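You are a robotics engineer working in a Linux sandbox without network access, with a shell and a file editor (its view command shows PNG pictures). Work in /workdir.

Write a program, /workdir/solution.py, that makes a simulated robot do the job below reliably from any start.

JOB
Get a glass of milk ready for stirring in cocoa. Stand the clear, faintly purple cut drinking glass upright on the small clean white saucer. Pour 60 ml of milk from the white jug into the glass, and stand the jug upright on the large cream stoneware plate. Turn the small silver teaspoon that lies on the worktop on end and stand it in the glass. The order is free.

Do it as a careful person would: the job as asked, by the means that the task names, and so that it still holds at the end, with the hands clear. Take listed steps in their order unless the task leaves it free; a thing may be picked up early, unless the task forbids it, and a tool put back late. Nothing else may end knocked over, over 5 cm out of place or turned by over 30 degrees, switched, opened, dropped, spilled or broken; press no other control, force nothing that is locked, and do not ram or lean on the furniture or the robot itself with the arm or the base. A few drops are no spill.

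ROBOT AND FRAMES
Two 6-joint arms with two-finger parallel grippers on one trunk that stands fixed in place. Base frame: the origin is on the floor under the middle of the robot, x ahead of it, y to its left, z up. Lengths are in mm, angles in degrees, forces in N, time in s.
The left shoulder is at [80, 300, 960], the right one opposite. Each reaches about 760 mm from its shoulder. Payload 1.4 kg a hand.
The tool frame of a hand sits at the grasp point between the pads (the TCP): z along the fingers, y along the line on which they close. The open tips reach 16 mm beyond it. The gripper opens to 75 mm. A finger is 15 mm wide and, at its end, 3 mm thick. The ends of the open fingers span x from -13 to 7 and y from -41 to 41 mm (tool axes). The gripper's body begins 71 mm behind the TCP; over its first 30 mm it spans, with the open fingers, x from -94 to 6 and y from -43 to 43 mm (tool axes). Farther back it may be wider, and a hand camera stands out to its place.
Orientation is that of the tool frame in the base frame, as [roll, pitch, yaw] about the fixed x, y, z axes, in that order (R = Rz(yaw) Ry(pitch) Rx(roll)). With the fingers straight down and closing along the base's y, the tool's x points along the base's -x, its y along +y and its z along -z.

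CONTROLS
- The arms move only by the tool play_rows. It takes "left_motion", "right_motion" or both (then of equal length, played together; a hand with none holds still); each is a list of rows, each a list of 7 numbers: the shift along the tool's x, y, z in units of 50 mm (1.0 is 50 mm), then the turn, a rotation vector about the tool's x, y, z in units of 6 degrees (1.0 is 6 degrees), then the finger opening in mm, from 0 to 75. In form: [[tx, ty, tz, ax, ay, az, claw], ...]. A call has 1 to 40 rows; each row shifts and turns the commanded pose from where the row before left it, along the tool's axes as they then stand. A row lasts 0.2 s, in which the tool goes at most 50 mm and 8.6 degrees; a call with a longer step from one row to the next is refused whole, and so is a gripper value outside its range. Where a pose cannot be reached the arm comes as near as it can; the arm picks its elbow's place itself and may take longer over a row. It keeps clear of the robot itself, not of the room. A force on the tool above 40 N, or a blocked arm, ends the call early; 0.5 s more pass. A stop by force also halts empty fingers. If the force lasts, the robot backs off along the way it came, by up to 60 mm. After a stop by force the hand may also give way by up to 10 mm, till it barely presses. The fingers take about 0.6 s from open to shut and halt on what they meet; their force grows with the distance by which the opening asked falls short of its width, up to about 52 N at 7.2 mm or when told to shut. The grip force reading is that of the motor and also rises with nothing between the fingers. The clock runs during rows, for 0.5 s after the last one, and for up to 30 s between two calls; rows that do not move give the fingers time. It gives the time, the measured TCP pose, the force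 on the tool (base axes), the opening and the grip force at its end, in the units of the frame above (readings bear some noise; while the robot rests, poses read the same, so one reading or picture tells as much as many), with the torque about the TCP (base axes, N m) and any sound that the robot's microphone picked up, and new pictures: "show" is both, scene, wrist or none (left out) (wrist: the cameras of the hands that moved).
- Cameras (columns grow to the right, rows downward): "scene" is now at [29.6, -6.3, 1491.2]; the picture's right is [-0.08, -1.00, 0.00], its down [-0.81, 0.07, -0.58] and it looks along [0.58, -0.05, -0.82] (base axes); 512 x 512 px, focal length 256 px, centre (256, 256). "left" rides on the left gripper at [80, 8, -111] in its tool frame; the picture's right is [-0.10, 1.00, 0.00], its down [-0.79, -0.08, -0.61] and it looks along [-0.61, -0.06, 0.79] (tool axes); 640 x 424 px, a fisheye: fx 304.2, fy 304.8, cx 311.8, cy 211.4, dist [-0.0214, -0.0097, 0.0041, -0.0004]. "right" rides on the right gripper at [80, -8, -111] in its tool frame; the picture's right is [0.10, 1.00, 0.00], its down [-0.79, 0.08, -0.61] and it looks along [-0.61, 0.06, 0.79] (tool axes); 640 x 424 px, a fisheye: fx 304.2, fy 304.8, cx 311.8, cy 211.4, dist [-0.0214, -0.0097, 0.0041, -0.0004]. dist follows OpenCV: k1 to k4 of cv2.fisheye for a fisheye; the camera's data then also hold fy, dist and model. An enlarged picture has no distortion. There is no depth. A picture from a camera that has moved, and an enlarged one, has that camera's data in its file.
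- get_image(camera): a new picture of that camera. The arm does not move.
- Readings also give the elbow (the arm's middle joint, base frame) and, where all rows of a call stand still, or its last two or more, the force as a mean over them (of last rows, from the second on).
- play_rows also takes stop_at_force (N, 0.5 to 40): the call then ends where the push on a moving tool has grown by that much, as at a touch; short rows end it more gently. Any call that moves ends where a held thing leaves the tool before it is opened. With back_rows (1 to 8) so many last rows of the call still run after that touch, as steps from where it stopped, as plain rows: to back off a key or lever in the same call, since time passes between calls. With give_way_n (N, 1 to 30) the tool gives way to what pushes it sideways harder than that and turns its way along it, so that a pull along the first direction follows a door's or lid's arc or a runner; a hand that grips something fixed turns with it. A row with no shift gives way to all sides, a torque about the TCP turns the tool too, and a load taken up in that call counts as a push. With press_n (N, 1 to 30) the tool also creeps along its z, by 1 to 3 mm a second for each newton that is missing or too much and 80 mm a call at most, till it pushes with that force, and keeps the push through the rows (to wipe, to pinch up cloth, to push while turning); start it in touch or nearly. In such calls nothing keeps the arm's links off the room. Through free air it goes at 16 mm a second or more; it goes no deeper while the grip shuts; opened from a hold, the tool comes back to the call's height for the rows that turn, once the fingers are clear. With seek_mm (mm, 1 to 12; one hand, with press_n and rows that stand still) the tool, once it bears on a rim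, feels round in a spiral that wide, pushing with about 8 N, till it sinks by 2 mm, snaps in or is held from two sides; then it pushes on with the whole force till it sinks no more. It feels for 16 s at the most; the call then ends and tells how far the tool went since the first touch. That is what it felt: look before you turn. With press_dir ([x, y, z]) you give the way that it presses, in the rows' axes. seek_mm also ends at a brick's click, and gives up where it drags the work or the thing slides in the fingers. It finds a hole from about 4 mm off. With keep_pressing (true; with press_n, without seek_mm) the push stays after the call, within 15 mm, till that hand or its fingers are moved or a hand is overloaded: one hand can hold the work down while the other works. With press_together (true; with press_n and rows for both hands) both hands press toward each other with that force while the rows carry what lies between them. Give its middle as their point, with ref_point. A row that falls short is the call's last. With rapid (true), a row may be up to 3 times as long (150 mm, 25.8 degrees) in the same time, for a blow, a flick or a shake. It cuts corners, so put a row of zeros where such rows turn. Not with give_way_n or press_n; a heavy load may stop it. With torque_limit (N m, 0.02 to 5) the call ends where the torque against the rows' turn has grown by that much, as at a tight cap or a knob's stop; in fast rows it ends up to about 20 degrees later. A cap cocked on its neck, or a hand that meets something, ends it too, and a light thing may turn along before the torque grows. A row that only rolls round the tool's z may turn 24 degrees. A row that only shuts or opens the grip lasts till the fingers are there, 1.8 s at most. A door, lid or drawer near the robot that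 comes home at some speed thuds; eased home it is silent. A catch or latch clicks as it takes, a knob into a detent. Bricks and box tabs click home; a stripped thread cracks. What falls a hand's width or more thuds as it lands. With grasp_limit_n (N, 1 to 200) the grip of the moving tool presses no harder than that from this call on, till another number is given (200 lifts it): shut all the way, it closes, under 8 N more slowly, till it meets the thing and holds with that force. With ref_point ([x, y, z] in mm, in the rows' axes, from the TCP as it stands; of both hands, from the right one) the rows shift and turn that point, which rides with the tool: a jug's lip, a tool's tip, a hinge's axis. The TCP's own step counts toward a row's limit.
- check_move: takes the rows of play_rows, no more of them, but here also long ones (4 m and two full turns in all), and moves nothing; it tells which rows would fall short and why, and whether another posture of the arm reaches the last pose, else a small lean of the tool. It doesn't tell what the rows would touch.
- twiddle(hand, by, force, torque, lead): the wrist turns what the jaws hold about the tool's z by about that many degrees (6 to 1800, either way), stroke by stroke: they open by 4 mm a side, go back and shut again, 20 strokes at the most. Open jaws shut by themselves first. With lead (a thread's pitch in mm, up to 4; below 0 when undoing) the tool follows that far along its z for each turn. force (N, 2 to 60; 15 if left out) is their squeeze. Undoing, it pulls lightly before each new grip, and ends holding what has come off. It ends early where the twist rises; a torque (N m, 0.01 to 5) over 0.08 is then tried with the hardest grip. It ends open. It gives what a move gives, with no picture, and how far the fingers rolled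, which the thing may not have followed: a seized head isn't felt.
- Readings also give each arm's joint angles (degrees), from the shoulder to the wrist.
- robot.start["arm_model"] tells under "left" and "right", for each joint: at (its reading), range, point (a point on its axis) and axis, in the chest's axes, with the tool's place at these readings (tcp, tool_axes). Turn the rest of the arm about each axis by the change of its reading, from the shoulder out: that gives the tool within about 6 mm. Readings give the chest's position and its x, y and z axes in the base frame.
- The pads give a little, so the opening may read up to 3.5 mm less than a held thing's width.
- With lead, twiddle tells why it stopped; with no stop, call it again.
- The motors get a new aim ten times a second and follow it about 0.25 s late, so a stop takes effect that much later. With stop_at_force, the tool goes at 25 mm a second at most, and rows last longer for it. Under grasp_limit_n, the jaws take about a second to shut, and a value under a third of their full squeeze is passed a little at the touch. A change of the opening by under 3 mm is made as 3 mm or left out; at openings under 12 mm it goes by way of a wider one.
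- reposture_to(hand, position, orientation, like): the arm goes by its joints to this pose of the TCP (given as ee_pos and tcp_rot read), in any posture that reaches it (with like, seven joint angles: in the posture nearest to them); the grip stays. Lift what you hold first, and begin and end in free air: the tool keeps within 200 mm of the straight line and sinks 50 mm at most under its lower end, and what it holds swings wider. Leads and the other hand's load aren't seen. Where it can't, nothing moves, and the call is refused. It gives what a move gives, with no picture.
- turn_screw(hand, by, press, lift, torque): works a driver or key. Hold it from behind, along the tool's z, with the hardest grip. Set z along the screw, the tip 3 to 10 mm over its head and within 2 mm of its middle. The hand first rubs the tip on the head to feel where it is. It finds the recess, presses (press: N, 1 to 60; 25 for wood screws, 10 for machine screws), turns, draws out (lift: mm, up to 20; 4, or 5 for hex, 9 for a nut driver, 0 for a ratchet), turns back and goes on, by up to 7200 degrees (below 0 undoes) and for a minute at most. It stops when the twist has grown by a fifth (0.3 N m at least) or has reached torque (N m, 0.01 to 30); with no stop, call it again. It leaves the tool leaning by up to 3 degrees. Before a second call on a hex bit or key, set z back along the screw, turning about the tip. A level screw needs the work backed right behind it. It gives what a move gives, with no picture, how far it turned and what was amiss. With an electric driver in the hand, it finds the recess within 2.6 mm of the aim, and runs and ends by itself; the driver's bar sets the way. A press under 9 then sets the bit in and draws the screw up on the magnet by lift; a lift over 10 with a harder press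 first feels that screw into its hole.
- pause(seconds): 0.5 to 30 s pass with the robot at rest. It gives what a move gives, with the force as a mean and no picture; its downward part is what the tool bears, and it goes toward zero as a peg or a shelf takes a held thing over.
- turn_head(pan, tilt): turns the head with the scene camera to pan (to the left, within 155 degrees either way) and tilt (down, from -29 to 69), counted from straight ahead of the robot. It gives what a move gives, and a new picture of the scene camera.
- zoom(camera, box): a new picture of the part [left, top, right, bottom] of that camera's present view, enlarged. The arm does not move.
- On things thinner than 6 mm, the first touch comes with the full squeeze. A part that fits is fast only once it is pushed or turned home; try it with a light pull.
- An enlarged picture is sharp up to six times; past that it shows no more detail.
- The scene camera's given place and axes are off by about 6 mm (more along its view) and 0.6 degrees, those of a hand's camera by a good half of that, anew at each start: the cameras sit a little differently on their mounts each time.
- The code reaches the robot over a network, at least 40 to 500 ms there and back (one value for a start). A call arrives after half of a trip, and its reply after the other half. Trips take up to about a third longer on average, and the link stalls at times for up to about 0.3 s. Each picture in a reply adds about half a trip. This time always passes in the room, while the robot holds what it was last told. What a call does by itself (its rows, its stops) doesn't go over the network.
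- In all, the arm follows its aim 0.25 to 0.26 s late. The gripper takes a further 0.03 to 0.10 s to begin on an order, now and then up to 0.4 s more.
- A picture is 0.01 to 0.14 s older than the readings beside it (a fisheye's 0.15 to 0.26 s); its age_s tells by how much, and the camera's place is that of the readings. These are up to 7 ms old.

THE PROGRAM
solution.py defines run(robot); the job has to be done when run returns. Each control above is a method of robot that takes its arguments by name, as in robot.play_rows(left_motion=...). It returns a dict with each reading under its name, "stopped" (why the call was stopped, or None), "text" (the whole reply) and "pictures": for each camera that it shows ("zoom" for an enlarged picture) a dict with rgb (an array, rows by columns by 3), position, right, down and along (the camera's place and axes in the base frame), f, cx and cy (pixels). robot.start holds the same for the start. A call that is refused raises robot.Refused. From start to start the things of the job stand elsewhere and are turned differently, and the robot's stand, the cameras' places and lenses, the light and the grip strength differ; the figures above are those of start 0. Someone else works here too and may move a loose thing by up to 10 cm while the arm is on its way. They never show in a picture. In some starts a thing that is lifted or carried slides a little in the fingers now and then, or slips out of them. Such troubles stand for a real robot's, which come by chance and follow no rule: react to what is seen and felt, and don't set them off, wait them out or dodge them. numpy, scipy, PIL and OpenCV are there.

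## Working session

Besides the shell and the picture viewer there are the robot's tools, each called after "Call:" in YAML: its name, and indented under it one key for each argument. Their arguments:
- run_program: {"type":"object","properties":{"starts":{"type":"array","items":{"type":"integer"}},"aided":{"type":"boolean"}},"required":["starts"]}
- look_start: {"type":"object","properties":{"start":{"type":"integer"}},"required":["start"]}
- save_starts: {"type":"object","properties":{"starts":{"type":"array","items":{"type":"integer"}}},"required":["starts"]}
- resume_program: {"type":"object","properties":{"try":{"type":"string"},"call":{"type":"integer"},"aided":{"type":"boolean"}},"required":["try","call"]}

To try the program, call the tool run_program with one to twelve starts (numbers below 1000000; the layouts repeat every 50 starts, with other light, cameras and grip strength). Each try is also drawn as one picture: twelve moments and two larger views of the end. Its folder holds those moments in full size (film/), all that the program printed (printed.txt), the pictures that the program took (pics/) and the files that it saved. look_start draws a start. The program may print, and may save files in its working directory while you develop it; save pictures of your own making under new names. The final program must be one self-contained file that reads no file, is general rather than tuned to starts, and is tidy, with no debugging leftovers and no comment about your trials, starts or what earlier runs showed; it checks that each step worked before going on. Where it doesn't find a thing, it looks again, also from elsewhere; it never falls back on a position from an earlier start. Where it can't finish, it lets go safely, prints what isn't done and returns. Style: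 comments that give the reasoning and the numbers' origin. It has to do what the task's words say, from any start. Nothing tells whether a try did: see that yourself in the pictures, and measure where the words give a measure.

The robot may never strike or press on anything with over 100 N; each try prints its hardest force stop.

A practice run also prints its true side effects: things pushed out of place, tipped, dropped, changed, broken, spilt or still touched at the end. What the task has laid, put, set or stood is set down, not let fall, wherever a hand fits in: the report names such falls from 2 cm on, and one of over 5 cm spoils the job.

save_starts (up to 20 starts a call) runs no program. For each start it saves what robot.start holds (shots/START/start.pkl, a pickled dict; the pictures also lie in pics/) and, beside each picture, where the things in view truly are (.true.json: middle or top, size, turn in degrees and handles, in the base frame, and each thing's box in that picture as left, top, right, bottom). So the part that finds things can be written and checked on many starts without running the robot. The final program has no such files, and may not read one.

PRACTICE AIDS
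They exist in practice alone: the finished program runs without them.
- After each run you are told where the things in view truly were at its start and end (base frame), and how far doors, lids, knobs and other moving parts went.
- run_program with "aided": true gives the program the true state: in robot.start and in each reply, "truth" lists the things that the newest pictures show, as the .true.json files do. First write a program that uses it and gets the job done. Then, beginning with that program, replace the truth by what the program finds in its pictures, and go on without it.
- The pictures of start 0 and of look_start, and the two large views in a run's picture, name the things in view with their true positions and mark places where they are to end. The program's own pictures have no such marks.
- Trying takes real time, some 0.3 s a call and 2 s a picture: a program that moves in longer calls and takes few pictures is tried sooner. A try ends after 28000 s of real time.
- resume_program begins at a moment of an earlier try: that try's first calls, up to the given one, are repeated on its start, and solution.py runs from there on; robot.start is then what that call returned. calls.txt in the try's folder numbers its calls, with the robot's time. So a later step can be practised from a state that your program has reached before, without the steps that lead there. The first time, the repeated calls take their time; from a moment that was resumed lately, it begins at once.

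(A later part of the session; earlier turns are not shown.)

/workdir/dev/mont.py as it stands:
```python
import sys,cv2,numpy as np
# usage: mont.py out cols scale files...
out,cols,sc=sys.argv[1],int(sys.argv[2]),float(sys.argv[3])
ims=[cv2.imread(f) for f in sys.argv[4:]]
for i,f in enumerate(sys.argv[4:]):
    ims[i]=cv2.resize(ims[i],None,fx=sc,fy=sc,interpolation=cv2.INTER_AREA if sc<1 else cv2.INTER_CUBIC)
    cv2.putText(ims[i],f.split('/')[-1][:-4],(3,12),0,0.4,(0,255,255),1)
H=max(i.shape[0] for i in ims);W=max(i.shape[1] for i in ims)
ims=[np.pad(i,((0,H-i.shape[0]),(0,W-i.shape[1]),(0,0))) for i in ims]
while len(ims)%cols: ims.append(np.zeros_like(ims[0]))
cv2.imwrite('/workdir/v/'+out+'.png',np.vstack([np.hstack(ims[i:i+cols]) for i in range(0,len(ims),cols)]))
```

```bash
cd /workdir; ls; ls src dev; cat src/a_head.py
```

```text
dev
k0.py
pics
runs
shots
solution.py
src
start0
tab.py
v
dev:
an.py
an2.py
an3.py
ba.py
built.py
e1.py
e2.py
e3.py
e4.py
e5.py
e6.py
e7.py
e8.py
e9.py
geo.py
kin.py
lib.py
mont.py
sfm.py
t1.py
t10.py
t2.py
t3.py
t4.py
t5.py
t6.py
t7.py
t8.py
t9.py
tail.py
tc.py
tc2.py
tc3.py
tf.py
tf2.py
tf3.py
xl2.py
xl3.py
xlib.py

src:
a_head.py
b_robot.py
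c_calibrate.py
d_things.py
"""Get a glass of milk ready for stirring in cocoa.

Lengths are in mm, angles in degrees, poses 4 x 4 matrices in the base frame.
"""
import itertools
import math

import cv2
import numpy as np
from scipy.spatial.transform import Rotation

TOP = 900.0                                 # height of the worktop
UP = np.array([0.0, 0.0, 1.0])
SIDE = {"left": 1.0, "right": -1.0}


class Trouble(Exception):
    """A step did not go as planned; the job looks again and starts that step anew."""


# ------------------------------------------------------------------------------------------------
# Geometry
# ------------------------------------------------------------------------------------------------

def cos_sin(angle):
    return math.cos(math.radians(angle)), math.sin(math.radians(angle))


def rx(angle):
    c, s = cos_sin(angle)
    return np.array([[1, 0, 0], [0, c, -s], [0, s, c]])


def ry(angle):
    c, s = cos_sin(angle)
    return np.array([[c, 0, s], [0, 1, 0], [-s, 0, c]])


def rz(angle):
    c, s = cos_sin(angle)
    return np.array([[c, -s, 0], [s, c, 0], [0, 0, 1]])


def turn(vector):
    return Rotation.from_rotvec(vector, degrees=True).as_matrix()


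def turn_vector(rotation):
    return Rotation.from_matrix(rotation).as_rotvec(degrees=True)


def pose(rotation, place):
    matrix = np.eye(4)
    matrix[:3, :3] = rotation
    matrix[:3, 3] = place
    return matrix


def inverse(matrix):
    return pose(matrix[:3, :3].T, -matrix[:3, :3].T @ matrix[:3, 3])


def moved(matrix, shift):
    return pose(matrix[:3, :3], matrix[:3, 3] + shift)


def apply(matrix, points):
    return np.asarray(points, float) @ matrix[:3, :3].T + matrix[:3, 3]


def level(azimuth):
    """The level unit vector at this azimuth."""
    return np.array([*cos_sin(azimuth), 0.0])


def azimuth_of(vector):
    return math.degrees(math.atan2(vector[1], vector[0]))


def wrap(angle):
    return (angle + 180) % 360 - 180


def unit(vectors):
    return vectors / np.maximum(np.linalg.norm(vectors, axis=-1, keepdims=True), 1e-9)


def apart(a, b):
    """Distance between two places as seen from above."""
    return math.hypot(a[0] - b[0], a[1] - b[1])


def gap(a, b):
    """Shift and turn between two poses."""
    trace = np.sum(a[:3, :3] * b[:3, :3])
    return (np.linalg.norm(a[:3, 3] - b[:3, 3]),
            math.degrees(math.acos(min(1.0, max(-1.0, (trace - 1) / 2)))))


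def straight(start, end, mm=20.0, degrees=5.0):
    """Poses on the straight way from start (left out) to end, at most so far apart."""
    shift, angle = gap(start, end)
    count = max(1, math.ceil(max(shift / mm, angle / degrees)))
    vector = turn_vector(start[:3, :3].T @ end[:3, :3])
    return [pose(start[:3, :3] @ turn(vector * s), start[:3, 3] + (end[:3, 3] - start[:3, 3]) * s)
            for s in np.arange(1, count + 1) / count]


# ------------------------------------------------------------------------------------------------
# The arm as a mechanism
# ------------------------------------------------------------------------------------------------
# Joints: base yaw, shoulder, elbow, wrist pitch, wrist yaw, roll. Lengths and ranges are those of
# robot.start["arm_model"]; the elbow's range stops short of the straight arm, at 14 degrees.

UPPER_ARM, FOREARM, FOREARM_RISE, WRIST, HAND, HAND_DROP = 264.0, 245.0, 60.0, 74.0, 166.3, 44.0
LOWEST = np.array([-148.0, -88, 18, -88, -88, -118])
HIGHEST = np.array([148.0, 118, 175, 88, 88, 118])
FINGERS_AHEAD = np.array([[0.0, 0, 1], [0, 1, 0], [-1, 0, 0]])     # level, the camera below them
MASSES = np.array([1.2, 1.0, 0.45, 0.4, 0.55])                      # kg, links from the upper arm on


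def aim(azimuth, pitch, roll=0.0):
    """Orientation of fingers that point toward azimuth, by pitch below the level."""
    return rz(azimuth) @ ry(pitch) @ rx(roll) @ FINGERS_AHEAD


def chain(base, q):
    """A point on each joint's axis, these axes, and the tool's pose."""
    yawed = rz(q[0])
    shoulder = base + 20 * yawed[:, 0]
    elbow = shoulder + yawed @ ry(q[1]) @ [0, 0, UPPER_ARM]
    wrist = elbow + yawed @ ry(q[1] + q[2] - 90) @ [FOREARM, 0, FOREARM_RISE]
    pitched = yawed @ ry(q[1] + q[2] + q[3] - 90)
    palm = wrist + WRIST * pitched[:, 0]
    rolled = pitched @ rz(q[4]) @ rx(q[5])
    return (np.array([base, shoulder, elbow, wrist, palm, palm]),
            np.array([UP, yawed[:, 1], yawed[:, 1], yawed[:, 1], pitched[:, 2], rolled[:, 0]]),
            pose(rolled @ FINGERS_AHEAD, palm + rolled @ [HAND, 0, -HAND_DROP]))


def tool_at(base, q):
    return chain(base, q)[2]


def joints_for(base, tool):
    """The joint angles, elbow up, for a tool pose; None beyond the arm's length."""
    palm = tool[:3, 3] - HAND * tool[:3, 2] - HAND_DROP * tool[:3, 0] - base
    yaw = azimuth_of(palm)
    fingers = rz(-yaw) @ tool[:3, 2]
    wrist_yaw = math.degrees(math.asin(max(-1.0, min(1.0, fingers[1]))))
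    pitch = math.degrees(math.atan2(-fingers[2], fingers[0]))
    c, s = cos_sin(pitch)
    out, up = math.hypot(palm[0], palm[1]) - 20 - WRIST * c, palm[2] + WRIST * s
    span, lower = math.hypot(out, up), math.hypot(FOREARM, FOREARM_RISE)
    bend = (UPPER_ARM ** 2 + lower ** 2 - span ** 2) / (2 * UPPER_ARM * lower)
    if abs(bend) >= 1:
        return None
    lean = (UPPER_ARM ** 2 + span ** 2 - lower ** 2) / (2 * UPPER_ARM * span)
    shoulder = math.degrees(math.atan2(out, up) - math.acos(lean))
    elbow = 180 - math.degrees(math.acos(bend) - math.atan2(FOREARM_RISE, FOREARM))
    rolled = (rz(yaw) @ ry(pitch) @ rz(wrist_yaw)).T @ tool[:3, 1]
    return np.array([yaw, shoulder, elbow, wrap(pitch - shoulder - elbow + 90), wrist_yaw,
                     math.degrees(math.atan2(rolled[2], rolled[1]))])


def gravity_torques(q, load_at):
    """Joint torques (N m) from the arm's own weight, and from 1 N at load_at (tool frame)."""
    points, axes, tool = chain(np.zeros(3), q)
    middles = np.array([(points[1] + points[2]) / 2, (points[2] + points[3]) / 2, points[4],
                        points[4] + 40 * tool[:3, 2], points[4] + 80 * tool[:3, 2],
                        apply(tool, load_at)])
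    levers = (middles[None] - points[:, None]) / 1000
    per_newton = levers[..., 0] * axes[:, None, 1] - levers[..., 1] * axes[:, None, 0]
    borne = np.arange(1, 6)[None] >= np.arange(6)[:, None]
    return (per_newton[:, :5] * borne) @ (9.81 * MASSES), per_newton[:, 5]
```

```bash
cd /workdir; cat src/b_robot.py
```

```text
# ------------------------------------------------------------------------------------------------
# Cameras
# ------------------------------------------------------------------------------------------------

def camera_pose(picture):
    left, _, right = np.linalg.svd(np.array([picture[k] for k in ("right", "down", "along")]).T)
    return pose(left @ right, picture["position"])


def gripper_hulls(opening):
    """Corners (tool frame) of the gripper's body and fingers, a little oversize."""
    hulls = [np.array(list(itertools.product((-94, 7), (-46, 46), (-64, -108))), float)]
    for side in (1, -1):
        corners = [(x, y, 19) for x in (-8, 6) for y in (-2, 5)]
        corners += [(x, y, z) for x in (-20, 7) for y, z in ((27, -40), (30, -66), (-10, -66))]
        hulls.append((np.array(corners) + [0, opening / 2, 0]) * [1, side, 1])
    return hulls


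class View:
    """A picture, the true pose of its camera, and which of its pixels show the room."""

    def __init__(self, picture, camera):
        self.rgb = picture["rgb"]
        self.camera = camera
        self.eye = camera[:3, 3]
        self.focal = np.array([picture["f"], picture.get("fy", picture["f"])])
        self.centre = np.array([picture["cx"], picture["cy"]]) - 0.5    # pixel middles are whole
        self.fisheye = picture.get("dist") if picture.get("model") == "fisheye" else None
        self.size = np.array(self.rgb.shape[1::-1])
        self.clear = np.ones(self.rgb.shape[:2], np.uint8)
        if self.fisheye is not None:        # the lens's image circle ends 60 degrees off its axis
            rows, columns = np.indices(self.clear.shape)
            self.clear[np.hypot(columns - self.centre[0], rows - self.centre[1]) > self.focal[0]] = 0

    def pixels(self, points):
        """Where points of the room lie in the picture."""
        local = (points - self.eye) @ self.camera[:3, :3]
        if self.fisheye is None:
            flat = local[..., :2] / np.maximum(local[..., 2:], 1e-3)
        else:
            radius = np.maximum(np.hypot(local[..., 0], local[..., 1]), 1e-9)
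            angle = np.minimum(np.arctan2(radius, local[..., 2]), 1.5)
            bent = angle * np.polyval([*self.fisheye[::-1], 1.0], angle * angle)
            flat = local[..., :2] * (bent / radius)[..., None]
        return np.clip(flat * self.focal + self.centre, -9999, 9999)

    def hide(self, points):
        """Leave out what lies behind the convex hull of these points."""
        cv2.fillConvexPoly(self.clear, cv2.convexHull(np.round(self.pixels(points)).astype(np.int32)), 0)


def sample(image, pixels):
    """The image's values between pixels, for any array of pixel places; 0 outside it."""
    flat = pixels.reshape(-1, 2).astype(np.float32)
    padded = np.pad(flat, ((0, -len(flat) % 1024), (0, 0))).reshape(-1, 1024, 2)
    values = cv2.remap(image, padded, None, cv2.INTER_LINEAR)
    return values.reshape(-1, *image.shape[2:])[:len(flat)].reshape(pixels.shape[:-1] + image.shape[2:])


# ------------------------------------------------------------------------------------------------
# Moving soft arms accurately
# ------------------------------------------------------------------------------------------------
# Measured on these arms: the motors yield by COMPLIANCE, stick within FRICTION of their aim, and the
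# links beyond the encoders bend by about BEND. Commands lead the wanted pose by these amounts.

COMPLIANCE = np.degrees(1 / np.array([80.0, 80, 80, 10, 10, 10]))      # degrees per N m
FRICTION = np.array([0.2, 0.45, 0.5, 0.4, 0.35, 0.3])                   # degrees
BEND = np.array([0.0, 0.06, 0.06, 0.12, 0.87, 0.0])                     # degrees per N m
OPEN = 75.0


def read_pose(reply, hand):
    return pose(Rotation.from_euler("xyz", reply[hand + "_tcp_rot"], degrees=True).as_matrix(),
                reply[hand + "_ee_pos"])


class Arm:
    """What is known of one arm. All poses but 'command' are true ones, not the motors' readings."""

    def __init__(self, hand, reply):
        self.hand = hand
        self.read_base = np.array([60.0, 300.0 * SIDE[hand], 960.0])
        self.base = self.read_base          # the next four come from the calibration
        self.offset = np.zeros(6)           # true minus read joint angles
        self.bend = BEND
        self.mount = np.eye(4)              # the hand camera's true pose in its given one
        self.load, self.load_at = 0.0, np.zeros(3)      # N, and where it hangs in the tool frame
        self.opening = OPEN
        self.restart(reply)

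    def restart(self, reply):
        """Take the present pose as the commanded one, as it about is after a stop."""
        self.command = read_pose(reply, self.hand)
        self.goal = self.tool(reply)
        self.trim = np.zeros(6)             # what settling has added to the joints' commands
        self.heading = np.zeros(6)          # the way that each joint last turned, -1 to 1

    def misreading(self, q):
        """True minus read joint angles in this posture."""
        own, per_newton = gravity_torques(q, self.load_at)
        return self.offset + self.bend * (own + self.load * per_newton)

    def joints(self, reply):
        q = joints_for(self.read_base, read_pose(reply, self.hand))
        return q + self.misreading(q)

    def tool(self, reply):
        return tool_at(self.base, self.joints(reply))

    def camera(self, reply, picture):
        given = inverse(read_pose(reply, self.hand)) @ camera_pose(picture)
        return self.tool(reply) @ given @ self.mount

    def leeway(self, tool):
        """Degrees that the tightest joint has left at this tool pose; negative out of reach."""
        q = joints_for(self.base, tool)
        if q is None:
            return -180.0
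        return float(np.minimum(q - self.offset - LOWEST, HIGHEST - q + self.offset).min())

    def by_joints(self, start, end, mm=35.0, degrees=7.0):
        """Poses on the way on which all joints turn evenly from start (left out) to end."""
        first, last = joints_for(self.base, start), joints_for(self.base, end)
        count = 4
        while True:
            way = [tool_at(self.base, first + (last - first) * k / count) for k in range(count + 1)]
            excess = (np.max([gap(a, b) for a, b in zip(way, way[1:])], axis=0) / [mm, degrees]).max()
            if excess <= 1:
                return way[1:]
            count = math.ceil(count * excess)

    def command_for(self, goal):
        """The pose to command so that the tool goes on from its last goal to this one."""
        q, last = joints_for(self.base, goal), joints_for(self.base, self.goal)
        self.goal = goal
        self.heading = np.clip(self.heading + (q - last) / 0.3, -1, 1)
        self.trim = self.trim * math.exp(-np.abs(q - last).max() / 25)      # it holds only nearby
        sag = COMPLIANCE * self.load * gravity_torques(q, self.load_at)[1]
        return tool_at(self.read_base, q - self.misreading(q) - sag + FRICTION * self.heading + self.trim)

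    def rows(self, way):
        """Rows for play_rows that lead the tool through these poses."""
        rows = []
        for goal in way:
            for step in straight(self.command, self.command_for(goal), 48, 8.4):    # a row's limits
                change = inverse(self.command) @ step
                rows.append([*(change[:3, 3] / 50), *(turn_vector(change[:3, :3]) / 6), self.opening])
                self.command = step
        return [[float(value) for value in row] for row in rows]


class Body:
    """The robot: moves in true poses, and pictures with true camera poses."""

    def __init__(self, robot):
        self.robot = robot
        self.reply = robot.start
        self.arms = {hand: Arm(hand, robot.start) for hand in SIDE}
        self.head_error = np.eye(4)         # the scene camera's true pose in its given one
        self.head_picture = robot.start["pictures"]["scene"]

    def tool(self, hand):
        return self.arms[hand].tool(self.reply)

    def width(self, hand):
        return self.reply[hand + "_grip_width"]

    def play(self, ways, **options):
        """Lead one hand or both through their lists of poses."""
        rows = {hand: self.arms[hand].rows(way) for hand, way in ways.items()}
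        length = max(map(len, rows.values()))
        for hand, own in rows.items():
            own += [[0.0] * 6 + [float(self.arms[hand].opening)]] * (length - len(own))
        for first in range(0, length, 40):
            self.reply = self.robot.play_rows(
                **{hand + "_motion": own[first:first + 40] for hand, own in rows.items()}, **options)
            if self.reply["stopped"]:
                for hand in ways:
                    self.arms[hand].restart(self.reply)
                raise Trouble("the move was stopped: " + self.reply["stopped"])

    def settle(self, hand, within=1.2, rounds=3):
        """Take out what friction and load leave between the tool and its goal."""
        arm = self.arms[hand]
        for _ in range(rounds):
            if gap(self.tool(hand), arm.goal)[0] < within:
                break
            arm.trim = arm.trim + 0.7 * (joints_for(arm.base, arm.goal) - arm.joints(self.reply))
            self.play({hand: [arm.goal]})

    def resync(self, hand):
        """Rows are relative, so set the commanded pose outright. For a hand in free air."""
        arm = self.arms[hand]
        arm.command = arm.command_for(arm.goal)
        angles = Rotation.from_matrix(arm.command[:3, :3]).as_euler("xyz", degrees=True)
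        self.reply = self.robot.reposture_to(
            hand=hand, position=arm.command[:3, 3].tolist(), orientation=angles.tolist(),
            like=list(self.reply[hand + "_joint angles"]))

    def hand_picture(self, hand):
        return self.robot.get_image(camera=hand)["pictures"][hand]

    def hand_view(self, hand, picture=None):
        picture = picture or self.hand_picture(hand)
        view = View(picture, self.arms[hand].camera(self.reply, picture))
        for hull in gripper_hulls(self.width(hand)):
            view.hide(apply(self.tool(hand), hull))
        return view

    def head_view(self, corners, focal):
        """The part of the scene camera's view that holds these points, joined from enlargements."""
        whole = self.head_picture
        camera = camera_pose(whole) @ self.head_error
        pixels = View(whole, camera).pixels(np.asarray(corners, float))
        side = int(512 * whole["f"] / focal)
        low, high = np.clip(pixels.min(0), 0, 512).astype(int), np.clip(pixels.max(0), 0, 512).astype(int)
        extent = np.maximum(high - low, side)
        low = np.clip((low + high - extent) // 2, 0, 512 - extent)
        scale = 512 / side
        joined = {"f": whole["f"] * scale, "cx": (whole["cx"] - low[0]) * scale,
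                  "cy": (whole["cy"] - low[1]) * scale,
                  "rgb": np.zeros((*(extent[::-1] * scale).astype(int), 3), np.uint8)}
        counts = np.ceil((extent - 2) / (side - 2)).astype(int)
        for left, top in itertools.product(*(np.linspace(low[k], low[k] + extent[k] - side, counts[k])
                                             .astype(int).tolist() for k in (0, 1))):
            part = self.robot.zoom(camera="scene", box=[left, top, left + side, top + side])
            part = part["pictures"]["zoom"]
            ratio = joined["f"] / part["f"]
            place = np.array([[ratio, 0, joined["cx"] - 0.5 - ratio * (part["cx"] - 0.5)],
                              [0, ratio, joined["cy"] - 0.5 - ratio * (part["cy"] - 0.5)]])
            cv2.warpAffine(part["rgb"], place, joined["rgb"].shape[1::-1], joined["rgb"],
                           cv2.INTER_CUBIC, cv2.BORDER_TRANSPARENT)
        return View(joined, camera)
```

```bash
cd /workdir; cat src/c_calibrate.py; cat src/d_things.py
```

```text
# ------------------------------------------------------------------------------------------------
# Calibration
# ------------------------------------------------------------------------------------------------
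# The joints' readings are off by degrees, which is 10 to 20 mm at the fingers, while the glass leaves
# the open fingers 4 mm a side. So both hands photograph the back of the worktop from many postures,
# and the joint offsets and camera mounts are sought under which all rays to a detail meet in a point.

def details(view, scale):
    """SIFT details of a view: their rays (camera frame) and descriptors.

    The view is first redrawn upright over azimuth and elevation, at scale pixels a radian, so that
    a detail looks alike however the camera is rolled.
    """
    def rays(columns, rows):
        azimuth, elevation = 1.7 - columns / scale, 0.6 - rows / scale
        return np.stack([np.cos(elevation) * np.cos(azimuth), np.cos(elevation) * np.sin(azimuth),
                         np.sin(elevation)], -1)

    pixels = view.pixels(view.eye + rays(*np.meshgrid(np.arange(3.4 * scale), np.arange(1.9 * scale))))
    clear = cv2.erode(sample(view.clear, pixels), np.ones((13, 13), np.uint8))
    left, top, width, height = cv2.boundingRect(clear)
    part = np.s_[top:top + height, left:left + width]
    grey = cv2.remap(cv2.cvtColor(view.rgb, cv2.COLOR_RGB2GRAY), pixels[part].astype(np.float32), None,
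                     cv2.INTER_CUBIC)
    sift = cv2.SIFT_create(2500, contrastThreshold=0.02)
    spots = {spot.pt: cv2.KeyPoint(*spot.pt, spot.size, 0, spot.response, spot.octave)
             for spot in sift.detect(grey, clear[part])}
    if len(spots) < 30:
        return np.zeros((0, 3)), np.zeros((0, 128), np.float32)
    spots, descriptors = sift.compute(grey, list(spots.values()))
    places = np.array([spot.pt for spot in spots]) + [left, top] - 0.25     # OpenCV's SIFT bias
    return (rays(*places.T) @ view.camera[:3, :3],
            np.sqrt(descriptors / descriptors.sum(1, keepdims=True)))


def pair_up(first, second):
    """Numbers of the details that two views share, checked against their epipolar geometry."""
    if min(len(first[0]), len(second[0])) == 0:
        return []
    likeness = first[1] @ second[1].T
    own, other = np.arange(len(likeness)), likeness.argmax(1)
    best, mutual = likeness[own, other], likeness.argmax(0)[other] == own
    likeness[own, other] = 0
    distinct = mutual & (1 - best < 0.78 ** 2 * (1 - likeness.max(1)))      # Lowe's ratio test
    own, other = own[distinct], other[distinct]
    if len(own) < 20:
        return []
    a, b = first[0][own], second[0][other]
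    _, fits = cv2.findEssentialMat(a[:, :2] / a[:, 2:], b[:, :2] / b[:, 2:], np.eye(3), cv2.RANSAC,
                                   0.99, 0.004, 100)
    if fits is None or fits.sum() < 16:
        return []
    return list(zip(own[fits.ravel() > 0], other[fits.ravel() > 0]))


def sightings(found):
    """For all details seen at least three times: the view's number, the detail's, and the ray."""
    parent = {}

    def root(node):
        while parent.setdefault(node, node) != node:
            node = parent[node]
        return node

    for i, j in itertools.combinations(range(len(found)), 2):
        for a, b in pair_up(found[i], found[j]):
            parent[root((j, b))] = root((i, a))
    tracks = {}
    for node in list(parent):
        tracks.setdefault(root(node), []).append(node)
    tracks = [track for track in tracks.values() if len({i for i, _ in track}) == len(track) >= 3]
    if len(tracks) < 100:
        raise Trouble("the cameras share too few details for a calibration")
    seen = [(i, number, found[i][0][a]) for number, track in enumerate(tracks) for i, a in track]
    return tuple(np.array(column) for column in zip(*seen))


def adjust(cameras_for, spread, which, detail, rays):
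    """Bundle adjustment of the unknowns of cameras_for, whose prior is 0 with this spread.

    Each camera may also deviate by the joints' play (0.12 degrees, 0.6 mm). Wrong matches lose
    their weight as the tolerance shrinks. Returns the unknowns and the share of rays that fit.
    """
    count, unknowns = len(cameras_for(0 * spread)), len(spread)
    prior = 1 / np.r_[spread, np.tile([0.12] * 3 + [0.6] * 3, count)] ** 2
    state = np.zeros(len(prior))
    points = None
    for sweep in range(36):
        model = cameras_for(state[:unknowns])
        if sweep % 6 == 0:
            nudged = [cameras_for(state[:unknowns] + 0.01 * step) for step in np.eye(unknowns)]
            slopes = [np.hstack([turn_vector(other[:, :3, :3] @ model[:, :3, :3].transpose(0, 2, 1)),
                                 other[:, :3, 3] - model[:, :3, 3]]).ravel() / 0.01 for other in nudged]
            slopes = np.hstack([np.transpose(slopes), np.eye(6 * count)])
        play = state[unknowns:].reshape(-1, 6)
        eyes = (model[:, :3, 3] + play[:, 3:])[which]
        seen = np.einsum("nij,nj->ni", (turn(play[:, :3]) @ model[:, :3, :3])[which], rays)
        if points is None:                  # begin where the rays meet the worktop or a wall behind it
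            depth = np.minimum((950 - eyes[:, 0]) / np.maximum(seen[:, 0], 0.3),
                               (TOP - eyes[:, 2]) / np.minimum(seen[:, 2], -0.01))
            points = np.zeros((detail.max() + 1, 3))
            np.add.at(points, detail, (eyes + seen * depth[:, None]) / np.bincount(detail)[detail, None])
        distance = np.linalg.norm(points[detail] - eyes, axis=1)
        toward = (points[detail] - eyes) / distance[:, None]
        miss = toward - seen
        tolerance = max(0.0015, 0.08 * 0.85 ** sweep)       # radians; half a pixel in the end
        weight = 1 / (tolerance ** 2 + (miss ** 2).sum(1))
        by_point = (np.eye(3) - toward[:, :, None] * toward[:, None]) / distance[:, None, None]
        by_camera = np.concatenate([np.radians(np.cross(np.eye(3), seen[:, None])), -by_point], 2)

        def summed(index, size, a, b):
            total = np.zeros((size, a.shape[2], b.shape[2]))
            np.add.at(total, index, weight[:, None, None] * a.transpose(0, 2, 1) @ b)
            return total

        # Normal equations, with the points eliminated (Schur complement).
        many = len(points)
        point_inverse = np.linalg.inv(summed(detail, many, by_point, by_point) + np.eye(3) / 100 ** 2)
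        point_pull = summed(detail, many, by_point, miss[..., None])
        link = summed(detail * count + which, many * count, by_camera, by_point).reshape(many, -1, 3)
        reduced = link @ point_inverse
        normal = -np.tensordot(reduced, link, ([0, 2], [0, 2]))
        for k, block in enumerate(summed(which, count, by_camera, by_camera)):
            normal[6 * k:6 * k + 6, 6 * k:6 * k + 6] += block
        pull = summed(which, count, by_camera, miss[..., None]).ravel() - (reduced @ point_pull).sum(0)[:, 0]
        step = -np.linalg.solve(slopes.T @ normal @ slopes + np.diag(prior), slopes.T @ pull + prior * state)
        state += step
        points -= (point_inverse @ (point_pull + ((slopes @ step) @ link)[..., None]))[..., 0]
    return state[:unknowns], float(np.mean(np.linalg.norm(miss, axis=1) < 0.004))


def calibrate(body, head_view, shots):
    """Fit both arms and the scene camera to the shots: (hand, reply, details of its picture)."""
    def cameras_for(unknowns):
        for arm, own in zip(body.arms.values(), unknowns[6:].reshape(2, 17)):
            arm.offset, arm.mount = own[:6], pose(turn(own[6:9]), own[9:12])
            arm.bend = BEND + np.r_[0, 0, 0, own[12:14], 0]
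            # With the fingers down in front of the shoulder, the read place is nearly right,
            # however far off the angles are. That ties the arms to the base frame.
            tool = pose(aim(0, 90), [420, arm.read_base[1], TOP])
            q = joints_for(arm.read_base, tool)
            arm.base = tool[:3, 3] - tool_at(np.zeros(3), q + arm.misreading(q))[:3, 3] + own[14:]
        body.head_error = pose(turn(unknowns[:3]), unknowns[3:6])
        return np.array([camera_pose(body.head_picture) @ body.head_error]
                        + [body.arms[hand].camera(reply, reply["pictures"][hand]) for hand, reply, _ in shots])

    # Spreads as the robot's description gives them. For an arm: joint offsets (the wrist is the
    # loose part), the camera's turn and shift, the wrist's bending, and the arm's place.
    arm_spread = [0.4, 0.3, 0.3, 3.0, 2.5, 3.0] + [0.3] * 3 + [3.0, 3.0, 4.0] + [0.1] * 2 + [1.5] * 3
    spread = np.array([0.6] * 3 + [6.0, 6.0, 10.0] + arm_spread * 2)
    seen = sightings([details(head_view, 700)] + [found for _, _, found in shots])
    unknowns, share = adjust(cameras_for, spread, *seen)
    head_view.camera[:] = cameras_for(unknowns)[0]
    for arm in body.arms.values():
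        arm.goal = arm.tool(body.reply)
    if share < 0.5:
        raise Trouble("the calibration does not fit the pictures")


# ------------------------------------------------------------------------------------------------
# The things and how they look
# ------------------------------------------------------------------------------------------------
# Shapes were measured in side views. A thing's place is the middle of its foot; the spoon's lies
# under its bowl. Yaw points to the jug's spout, and along the spoon toward its bowl.

GLASS_WALL = np.array([(32, 0), (36.5, 6), (37, 12), (37, 30), (36.3, 50), (35.3, 70), (34, 90),
                       (33, 100), (32.5, 110)])                                 # radius, height
GLASS_FLOOR, GLASS_HEIGHT = 8.0, 110.0
JUG_WALL = np.array([(28, 0), (33, 18), (37, 32), (37.5, 40), (35, 56), (31, 72), (28.5, 85), (30, 100)])
JUG_LIP = np.array([37.0, 0.0, 100.0])
JUG_HANDLE = np.array([(-38, 0, 87), (-50, 0, 89), (-62, 0, 84), (-70, 0, 73), (-73, 0, 63),
                       (-69, 0, 50), (-57, 0, 38), (-46, 0, 31)], float)        # the tube's middle
SPOON_EDGE = np.array([(-118, 3.5, 2), (-112, 5.3, 2), (-95, 5, 3.5), (-70, 4, 8), (-45, 2.8, 12.5),
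                       (-27, 2.8, 13), (-21, 6, 11), (-15, 11.5, 10), (-5, 14.3, 9), (5, 13.7, 8.5),
                       (14, 10, 8), (19, 5.5, 7.5), (21, 0, 7.5)])              # along, across, height
SAUCER_RADIUS, SAUCER_RIM, SAUCER_FLOOR = 64.5, 19.0, 9.0
PLATE_RADIUS, PLATE_RIM, PLATE_FLOOR = 139.5, 23.0, 11.0


def ring(radius, height, count):
    angles = np.linspace(0, 2 * np.pi, count, endpoint=False)
    return np.stack([radius * np.cos(angles), radius * np.sin(angles), np.full(count, float(height))], 1)


def along_curve(corners, count):
    """Evenly spread points of a polygon line, with its directions there."""
    run = np.r_[0, np.cumsum(np.linalg.norm(np.diff(corners, axis=0), axis=1))]
    marks = np.linspace(0, run[-1], 2 * count + 1)
    points = np.stack([np.interp(marks, run, column) for column in corners.T], 1)
    return points[1::2], unit(points[2::2] - points[:-1:2])


def circle_edges(radius, height, count):
    points = ring(radius, height, count)
    return np.stack([points, unit(np.cross(UP, points))], 1)


def wall_edges(wall, eye, count):
    """Where rays from the eye graze a turned wall, and the directions of that outline."""
    points, slopes = along_curve(wall, count)
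    radius, height, flare = points[:, 0], points[:, 1], slopes[:, 0] / slopes[:, 1]
    cosine = (radius - flare * (height - eye[2])) / max(math.hypot(eye[0], eye[1]), 1.0)
    edges = []
    for side in (1, -1):
        angle = math.atan2(eye[1], eye[0]) + side * np.arccos(np.clip(cosine, -1, 1))
        place = np.stack([radius * np.cos(angle), radius * np.sin(angle), height], 1)
        normal = np.stack([np.cos(angle), np.sin(angle), -flare], 1)
        edges.append(np.stack([place, unit(np.cross(normal, place - eye))], 1)[np.abs(cosine) < 1])
    return np.concatenate(edges)


def unhidden(edges, wall, eye):
    """The edges that a turned solid does not hide from the eye."""
    points = edges[:, None, 0] + unit(eye - edges[:, None, 0]) * np.arange(4.0, 130, 6)[:, None]
    inside = np.hypot(points[..., 0], points[..., 1]) < np.interp(points[..., 2], wall[:, 1], wall[:, 0] - 1, 0, 0)
    return edges[~inside.any(1)]


def facing(wall, eye, heights, angles):
    """Points on the side of a turned wall that faces the eye."""
    return np.array([level(azimuth_of(eye) + angle) * np.interp(height, wall[:, 1], wall[:, 0]) + UP * height
                     for height in heights for angle in angles])


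# Each of these gives, in the thing's own frame and for an eye in that frame: its edges (point and
# direction), points where the picture is plain, and points where it is busy. Without 'turned', it
# gives only what looks alike at any yaw.

NOWHERE = np.zeros((0, 3))


def glass_look(eye, turned):
    edges = [wall_edges(GLASS_WALL, eye, 20), circle_edges(32, GLASS_HEIGHT - 1, 32),
             unhidden(circle_edges(33, 1.5, 32), GLASS_WALL + [0.5, 0], eye)]
    beside = facing(GLASS_WALL + [14, 0], eye, range(0, 61, 15), (-90, 90))
    before = facing(GLASS_WALL + [20, 0], eye, [0], range(-60, 61, 30))
    return (np.concatenate(edges), np.concatenate([beside, before]),
            facing(GLASS_WALL, eye, range(15, 100, 12), range(-60, 61, 20)))


def jug_look(eye, turned):
    rim = circle_edges(30, 99, 32)
    edges = [wall_edges(JUG_WALL, eye, 22), circle_edges(28.5, 1, 24)]
    if turned:
        middle, directions = along_curve(JUG_HANDLE, 16)
        across = 4.7 * unit(np.cross(directions, middle - eye))
        for side in (1, -1):
            spout = np.array([(23, 19.5 * side, 99), (31, 10 * side, 99.5), (37, 2 * side, 100)])
            edges += [np.stack([middle + side * across, directions], 1), np.stack(along_curve(spout, 4), 1)]
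        rim = rim[rim[:, 0, 0] < 23]
    return (np.concatenate([unhidden(np.concatenate(edges), JUG_WALL, eye), rim]),
            facing(JUG_WALL, eye, range(30, 80, 12), range(-50, 51, 20)), NOWHERE)


def spoon_look(eye, turned):
    bowl = np.concatenate([ring(5, 7, 5), ring(11, 8, 9)])
    if not turned:
        return circle_edges(16, 9, 24), ring(30, 0, 16), bowl
    sides = [np.stack(along_curve(SPOON_EDGE * [1, side, 1], 36), 1) for side in (1, -1)]
    around = [(along, side * (14 if along < -35 else 26), 0) for along in range(-120, 30, 12) for side in (1, -1)]
    return np.concatenate(sides), np.array(around + [(-130, 0, 0), (32, 0, 0)], float), bowl


def saucer_look(eye, turned):
    return circle_edges(SAUCER_RADIUS, SAUCER_RIM, 64), ring(47, 14, 24), NOWHERE


def plate_look(eye, turned):
    return circle_edges(PLATE_RADIUS, PLATE_RIM, 96), ring(118, 19, 32), NOWHERE


LOOKS = {"glass": glass_look, "jug": jug_look, "spoon": spoon_look, "saucer": saucer_look,
         "plate": plate_look}


def edge_field(rgb, blur):
    """For each pixel: its edge's direction (as a doubled angle, so without sign) and edginess, 0 to 1.

    Slopes are taken of the logarithm, which leaves brightness and colour cast out. A slope of
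    2.5 % a pixel, some three times the grain, counts half.
    """
    image = cv2.GaussianBlur(np.log(rgb.astype(np.float32) + 25), (0, 0), 0.7)
    dx, dy = (cv2.Sobel(image, -1, *order, scale=1 / 8) for order in ((1, 0), (0, 1)))
    tensor = np.stack([(dx * dx - dy * dy).mean(2), (2 * dx * dy).mean(2), (dx * dx + dy * dy).mean(2)], 2)
    tensor = cv2.GaussianBlur(tensor, (0, 0), blur)
    return tensor / (tensor[..., 2:] + 0.025 ** 2)


class Finder:
    """Finds a thing in a view by laying its outline on the picture's edges."""

    def __init__(self, view, name, around):
        self.view, self.look, self.has_yaw = view, LOOKS[name], name in ("jug", "spoon")
        blur = np.clip(1.6 * view.focal[0] / np.linalg.norm(around - view.eye), 1.0, 4.0)     # 1.6 mm
        clear = cv2.erode(view.clear, np.ones((5, 5), np.uint8)).astype(np.float32)[..., None]
        self.coarse, self.fine = (np.concatenate([edge_field(view.rgb, size) * clear, clear], 2)
                                  for size in (blur, 0.5))
        self.fine[..., :2] = cv2.GaussianBlur(self.fine[..., :2].copy(), (0, 0), 0.8)

    def scores(self, field, frame, shifts, turned=True):
        """How well the thing fits the picture, up to about 1, at the frame moved by each shift."""
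        edges, plain, busy = self.look(apply(inverse(frame), self.view.eye), turned)
        points = apply(frame, np.concatenate([edges[:, 0], plain, busy]))
        count = len(edges)
        way = unit(self.view.pixels(apply(frame, edges[:, 0] + edges[:, 1])) - self.view.pixels(points[:count]))
        wanted = -np.stack([way[:, 0] ** 2 - way[:, 1] ** 2, 2 * way[:, 0] * way[:, 1]], 1)
        values = sample(field, self.view.pixels(points + shifts[:, None]))
        fit, flat, rough = np.split(values, [count, count + len(plain)], axis=1)
        # What is out of sight does not count against a place, as long as 60 % of the outline shows.
        score = (fit[..., :2] * wanted).sum((1, 2)) / np.maximum(fit[..., 3].sum(1), 0.6 * count)
        if len(busy):
            score *= np.minimum(rough[..., 2].sum(1) / np.maximum(rough[..., 3].sum(1), 0.6 * len(busy)) / 0.7, 1)
        return score - 0.6 * flat[..., 2].sum(1) / (flat[..., 3].sum(1) + 1e-3)

    def candidates(self, low, high, height, count):
        """The likeliest places between two corners, on a 4 mm grid, whatever the yaw."""
        shifts = grid(22, 4)
        places, scores = [], []
        for x, y in itertools.product(*(np.arange(low[k] + 22, high[k] + 22, 48) for k in (0, 1))):
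            places.append(shifts + [x, y, height])
            scores.append(self.scores(self.coarse, pose(np.eye(3), [x, y, height]), shifts, False))
        places, scores = np.concatenate(places), np.concatenate(scores)
        found = []
        for _ in range(count):
            found.append(places[scores.argmax()])
            scores[np.linalg.norm(places - found[-1], axis=1) < 14] = -9
        return found

    def refine(self, place):
        """Score and frame of the best fit near a place."""
        frame = pose(np.eye(3), place)
        stages = [(self.coarse, 8, 2.0, range(0, 360, 6)), (self.fine, 4, 1.0, np.arange(-8, 9, 2)),
                  (self.fine, 1.5, 0.3, np.arange(-2, 2.1, 0.5))]
        for field, reach, step, yaws in stages:
            shifts = grid(reach, step)
            frames = [frame @ pose(rz(yaw), 0) for yaw in (yaws if self.has_yaw else [0])]
            scores = np.array([self.scores(field, each, shifts) for each in frames])
            best = np.unravel_index(scores.argmax(), scores.shape)
            frame = moved(frames[best[0]], shifts[best[1]])
        return float(scores.max()), frame

    def search(self, low, high, height, count=6):
        """The fits between two corners, the best first."""
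        return sorted(map(self.refine, self.candidates(low, high, height, count)), key=lambda fit: -fit[0])


def grid(reach, step):
    marks = np.arange(-reach, reach + step / 2, step)
    return np.array([(x, y, 0.0) for x in marks for y in marks])
```

```bash
cd /workdir; cat dev/e9.py dev/tail.py dev/lib.py; cat mont.py; cat tab.py
```

```text
PARK = {"left": pose(aim(45, 55), [330, 560, 1120]), "right": pose(aim(-30, 55), [330, -470, 1120])}
CAL = [(360,360,1110,-20,50,0),(470,370,1110,-50,45,20),(560,310,1100,5,35,0),(540,190,1105,-35,40,-65),(450,140,1100,-40,45,0),
       (400,150,1100,10,60,0),(400,220,1100,15,55,75),(380,280,1100,-25,58,-75),(470,260,1080,-5,62,0),(480,300,1130,15,35,-40)]
def run(robot):
    b = Body(robot)
    b.play({h: straight(a.goal, moved(a.goal, UP * max(0, 1000 - a.goal[2, 3])), 30) for h, a in b.arms.items()})
    b.play({h: by_joints(h, a.goal, tool_at(h, [joints_for(h, a.goal)[0], -10, 85, 75, 0, 0])) for h, a in b.arms.items()})
    for h, a in b.arms.items():
        b.resync(h)
    b.play({h: by_joints(h, a.goal, PARK[h]) for h, a in b.arms.items()})
    b.head_picture = robot.turn_head(pan=0, tilt=48)['pictures']['scene']
    v = b.head_view([(x, y, z) for x, z in ((290, 900), (1000, 1120)) for y in (-600, 560)], 720)
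    _pickle.dump(v.__dict__, open('scene.pkl', 'wb')); cv2.imwrite('scene.png', v.rgb[..., ::-1])
    for x, y, z, az, p, r in CAL:
        b.play({h: by_joints(h, a.goal, pose(aim(az * SIDE[h], p, r * SIDE[h]), [x, y * SIDE[h], z])) + [pose(aim(az * SIDE[h], p, r * SIDE[h]), [x, y * SIDE[h], z])] * 3 for h, a in b.arms.items()}, show='wrist')


# ---- development only
import pickle as _pickle
np.set_printoptions(precision=1, suppress=True, linewidth=170)
class _Log:
    def __init__(s, robot):
        s._r = robot; s.start = robot.start; s.Refused = robot.Refused; s.log = [('start', {}, robot.start)]
    def __getattr__(s, name):
        def call(**k):
            r = getattr(s._r, name)(**k); s.log.append((name, k, r)); return r
        return call
_run = run
def run(robot):
    global LOG
    LOG = _Log(robot)
    try: _run(LOG)
    finally: _pickle.dump(LOG.log, open('log.pkl', 'wb'))
import sys,pickle,glob,time,types,numpy as np,cv2
src=''.join(open(f).read() for f in sorted(glob.glob('/workdir/src/[a-z]_*.py')))
open('/workdir/dev/built.py','w').write(src)
import built as S
from built import *
np.set_printoptions(precision=2,suppress=True,linewidth=170)
class Replay:
    def __init__(s,L): s.L=L; s.start=L[0][2]
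def load(run):
    return pickle.load(open('/workdir/runs/'+run+'/log.pkl','rb'))
def truth(r,name):
    for t in r.get('truth',[]):
        if t['name']==name: return t
def setup(run):
    L=load(run); b=Body(Replay(L)); c,b.head_error=pickle.load(open('/workdir/runs/'+run+'/cal.pkl','rb'))
    for h,a in b.arms.items(): a.offset,a.bend,a.mount,a.base=c[h]
    b.head_picture=[r for n,k,r in L if n=='turn_head'][0]['pictures']['scene']
    d=pickle.load(open('/workdir/runs/'+run+'/scene.pkl','rb'))
    hv=View(dict(rgb=d['rgb'],f=d['focal'][0],cx=d['centre'][0]+.5,cy=d['centre'][1]+.5),camera_pose(b.head_picture)@b.head_error)
    T={}
    for n,k,r in L:
        for t in r.get('truth',[]): T.setdefault(t['name'],t)
    G={}
    for k,n in dict(glass='drinking glass',saucer='saucer',jug='milk jug',plate='large stoneware plate',spoon='teaspoon').items():
        t=T[n]; c=np.array(t['centre'][:2]+[900.]); y=t['yaw']
        if k=='jug': c=c-20*level(y); y=wrap(y+180)
        G[k]=(c,y)
    return L,b,hv,G
RUNS=['014_start23']+['015_start%d'%i for i in (2,4,7,8,11,18,24,28,36,38)]
def crop(v,n,F,size=300,span=None,pts=True):
    e,pl,bu=LOOKS[n](apply(inverse(F),v.eye),True); P=v.pixels(apply(F,e[:,0])); lo,hi=P.min(0),P.max(0); c=(lo+hi)/2; s=size/((hi-lo).max()*1.25) if span is None else size/span
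    M=np.array([[s,0,size/2-s*c[0]],[0,s,size/2-s*c[1]]]); im=cv2.warpAffine(v.rgb[...,::-1].copy(),M,(size,size),flags=cv2.INTER_CUBIC)
    if pts:
        for p in (P-c)*s+size/2: cv2.circle(im,(int(round(p[0])),int(round(p[1]))),1,(0,255,0),-1)
    return im
def sheet(ims,cols,name='a'):
    while len(ims)%cols: ims.append(ims[0]*0)
    cv2.imwrite('/workdir/v/'+name+'.png',np.vstack([np.hstack(ims[i:i+cols]) for i in range(0,len(ims),cols)]))
import json,pickle,sys,glob,os,numpy as np
for i in sorted(int(x) for x in os.listdir('shots')):
    t={x['name']:x for x in json.load(open(f'shots/{i}/pics/000_scene.true.json'))['things']}
    s=pickle.load(open(f'shots/{i}/start.pkl','rb'))
    o=''
    for n in ['drinking glass','saucer','milk jug','large stoneware plate','teaspoon']:
        x=t.get(n)
        if x is None: o+=' None |';continue
        o+=' %4d %4d'%tuple(x['centre'][:2])+(' %4d'%x['yaw'] if n in('milk jug','teaspoon') else '')+' |'
    print('%2d'%i,o,np.round(s['left_ee_pos']).astype(int),np.round(s['right_ee_pos']).astype(int),np.round(s['left_tcp_rot']).astype(int),np.round(s['right_tcp_rot']).astype(int),s['pictures']['scene']['f'], s['pictures']['left']['f'],s['pictures']['right']['f'])cat: mont.py: No such file or directory
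```

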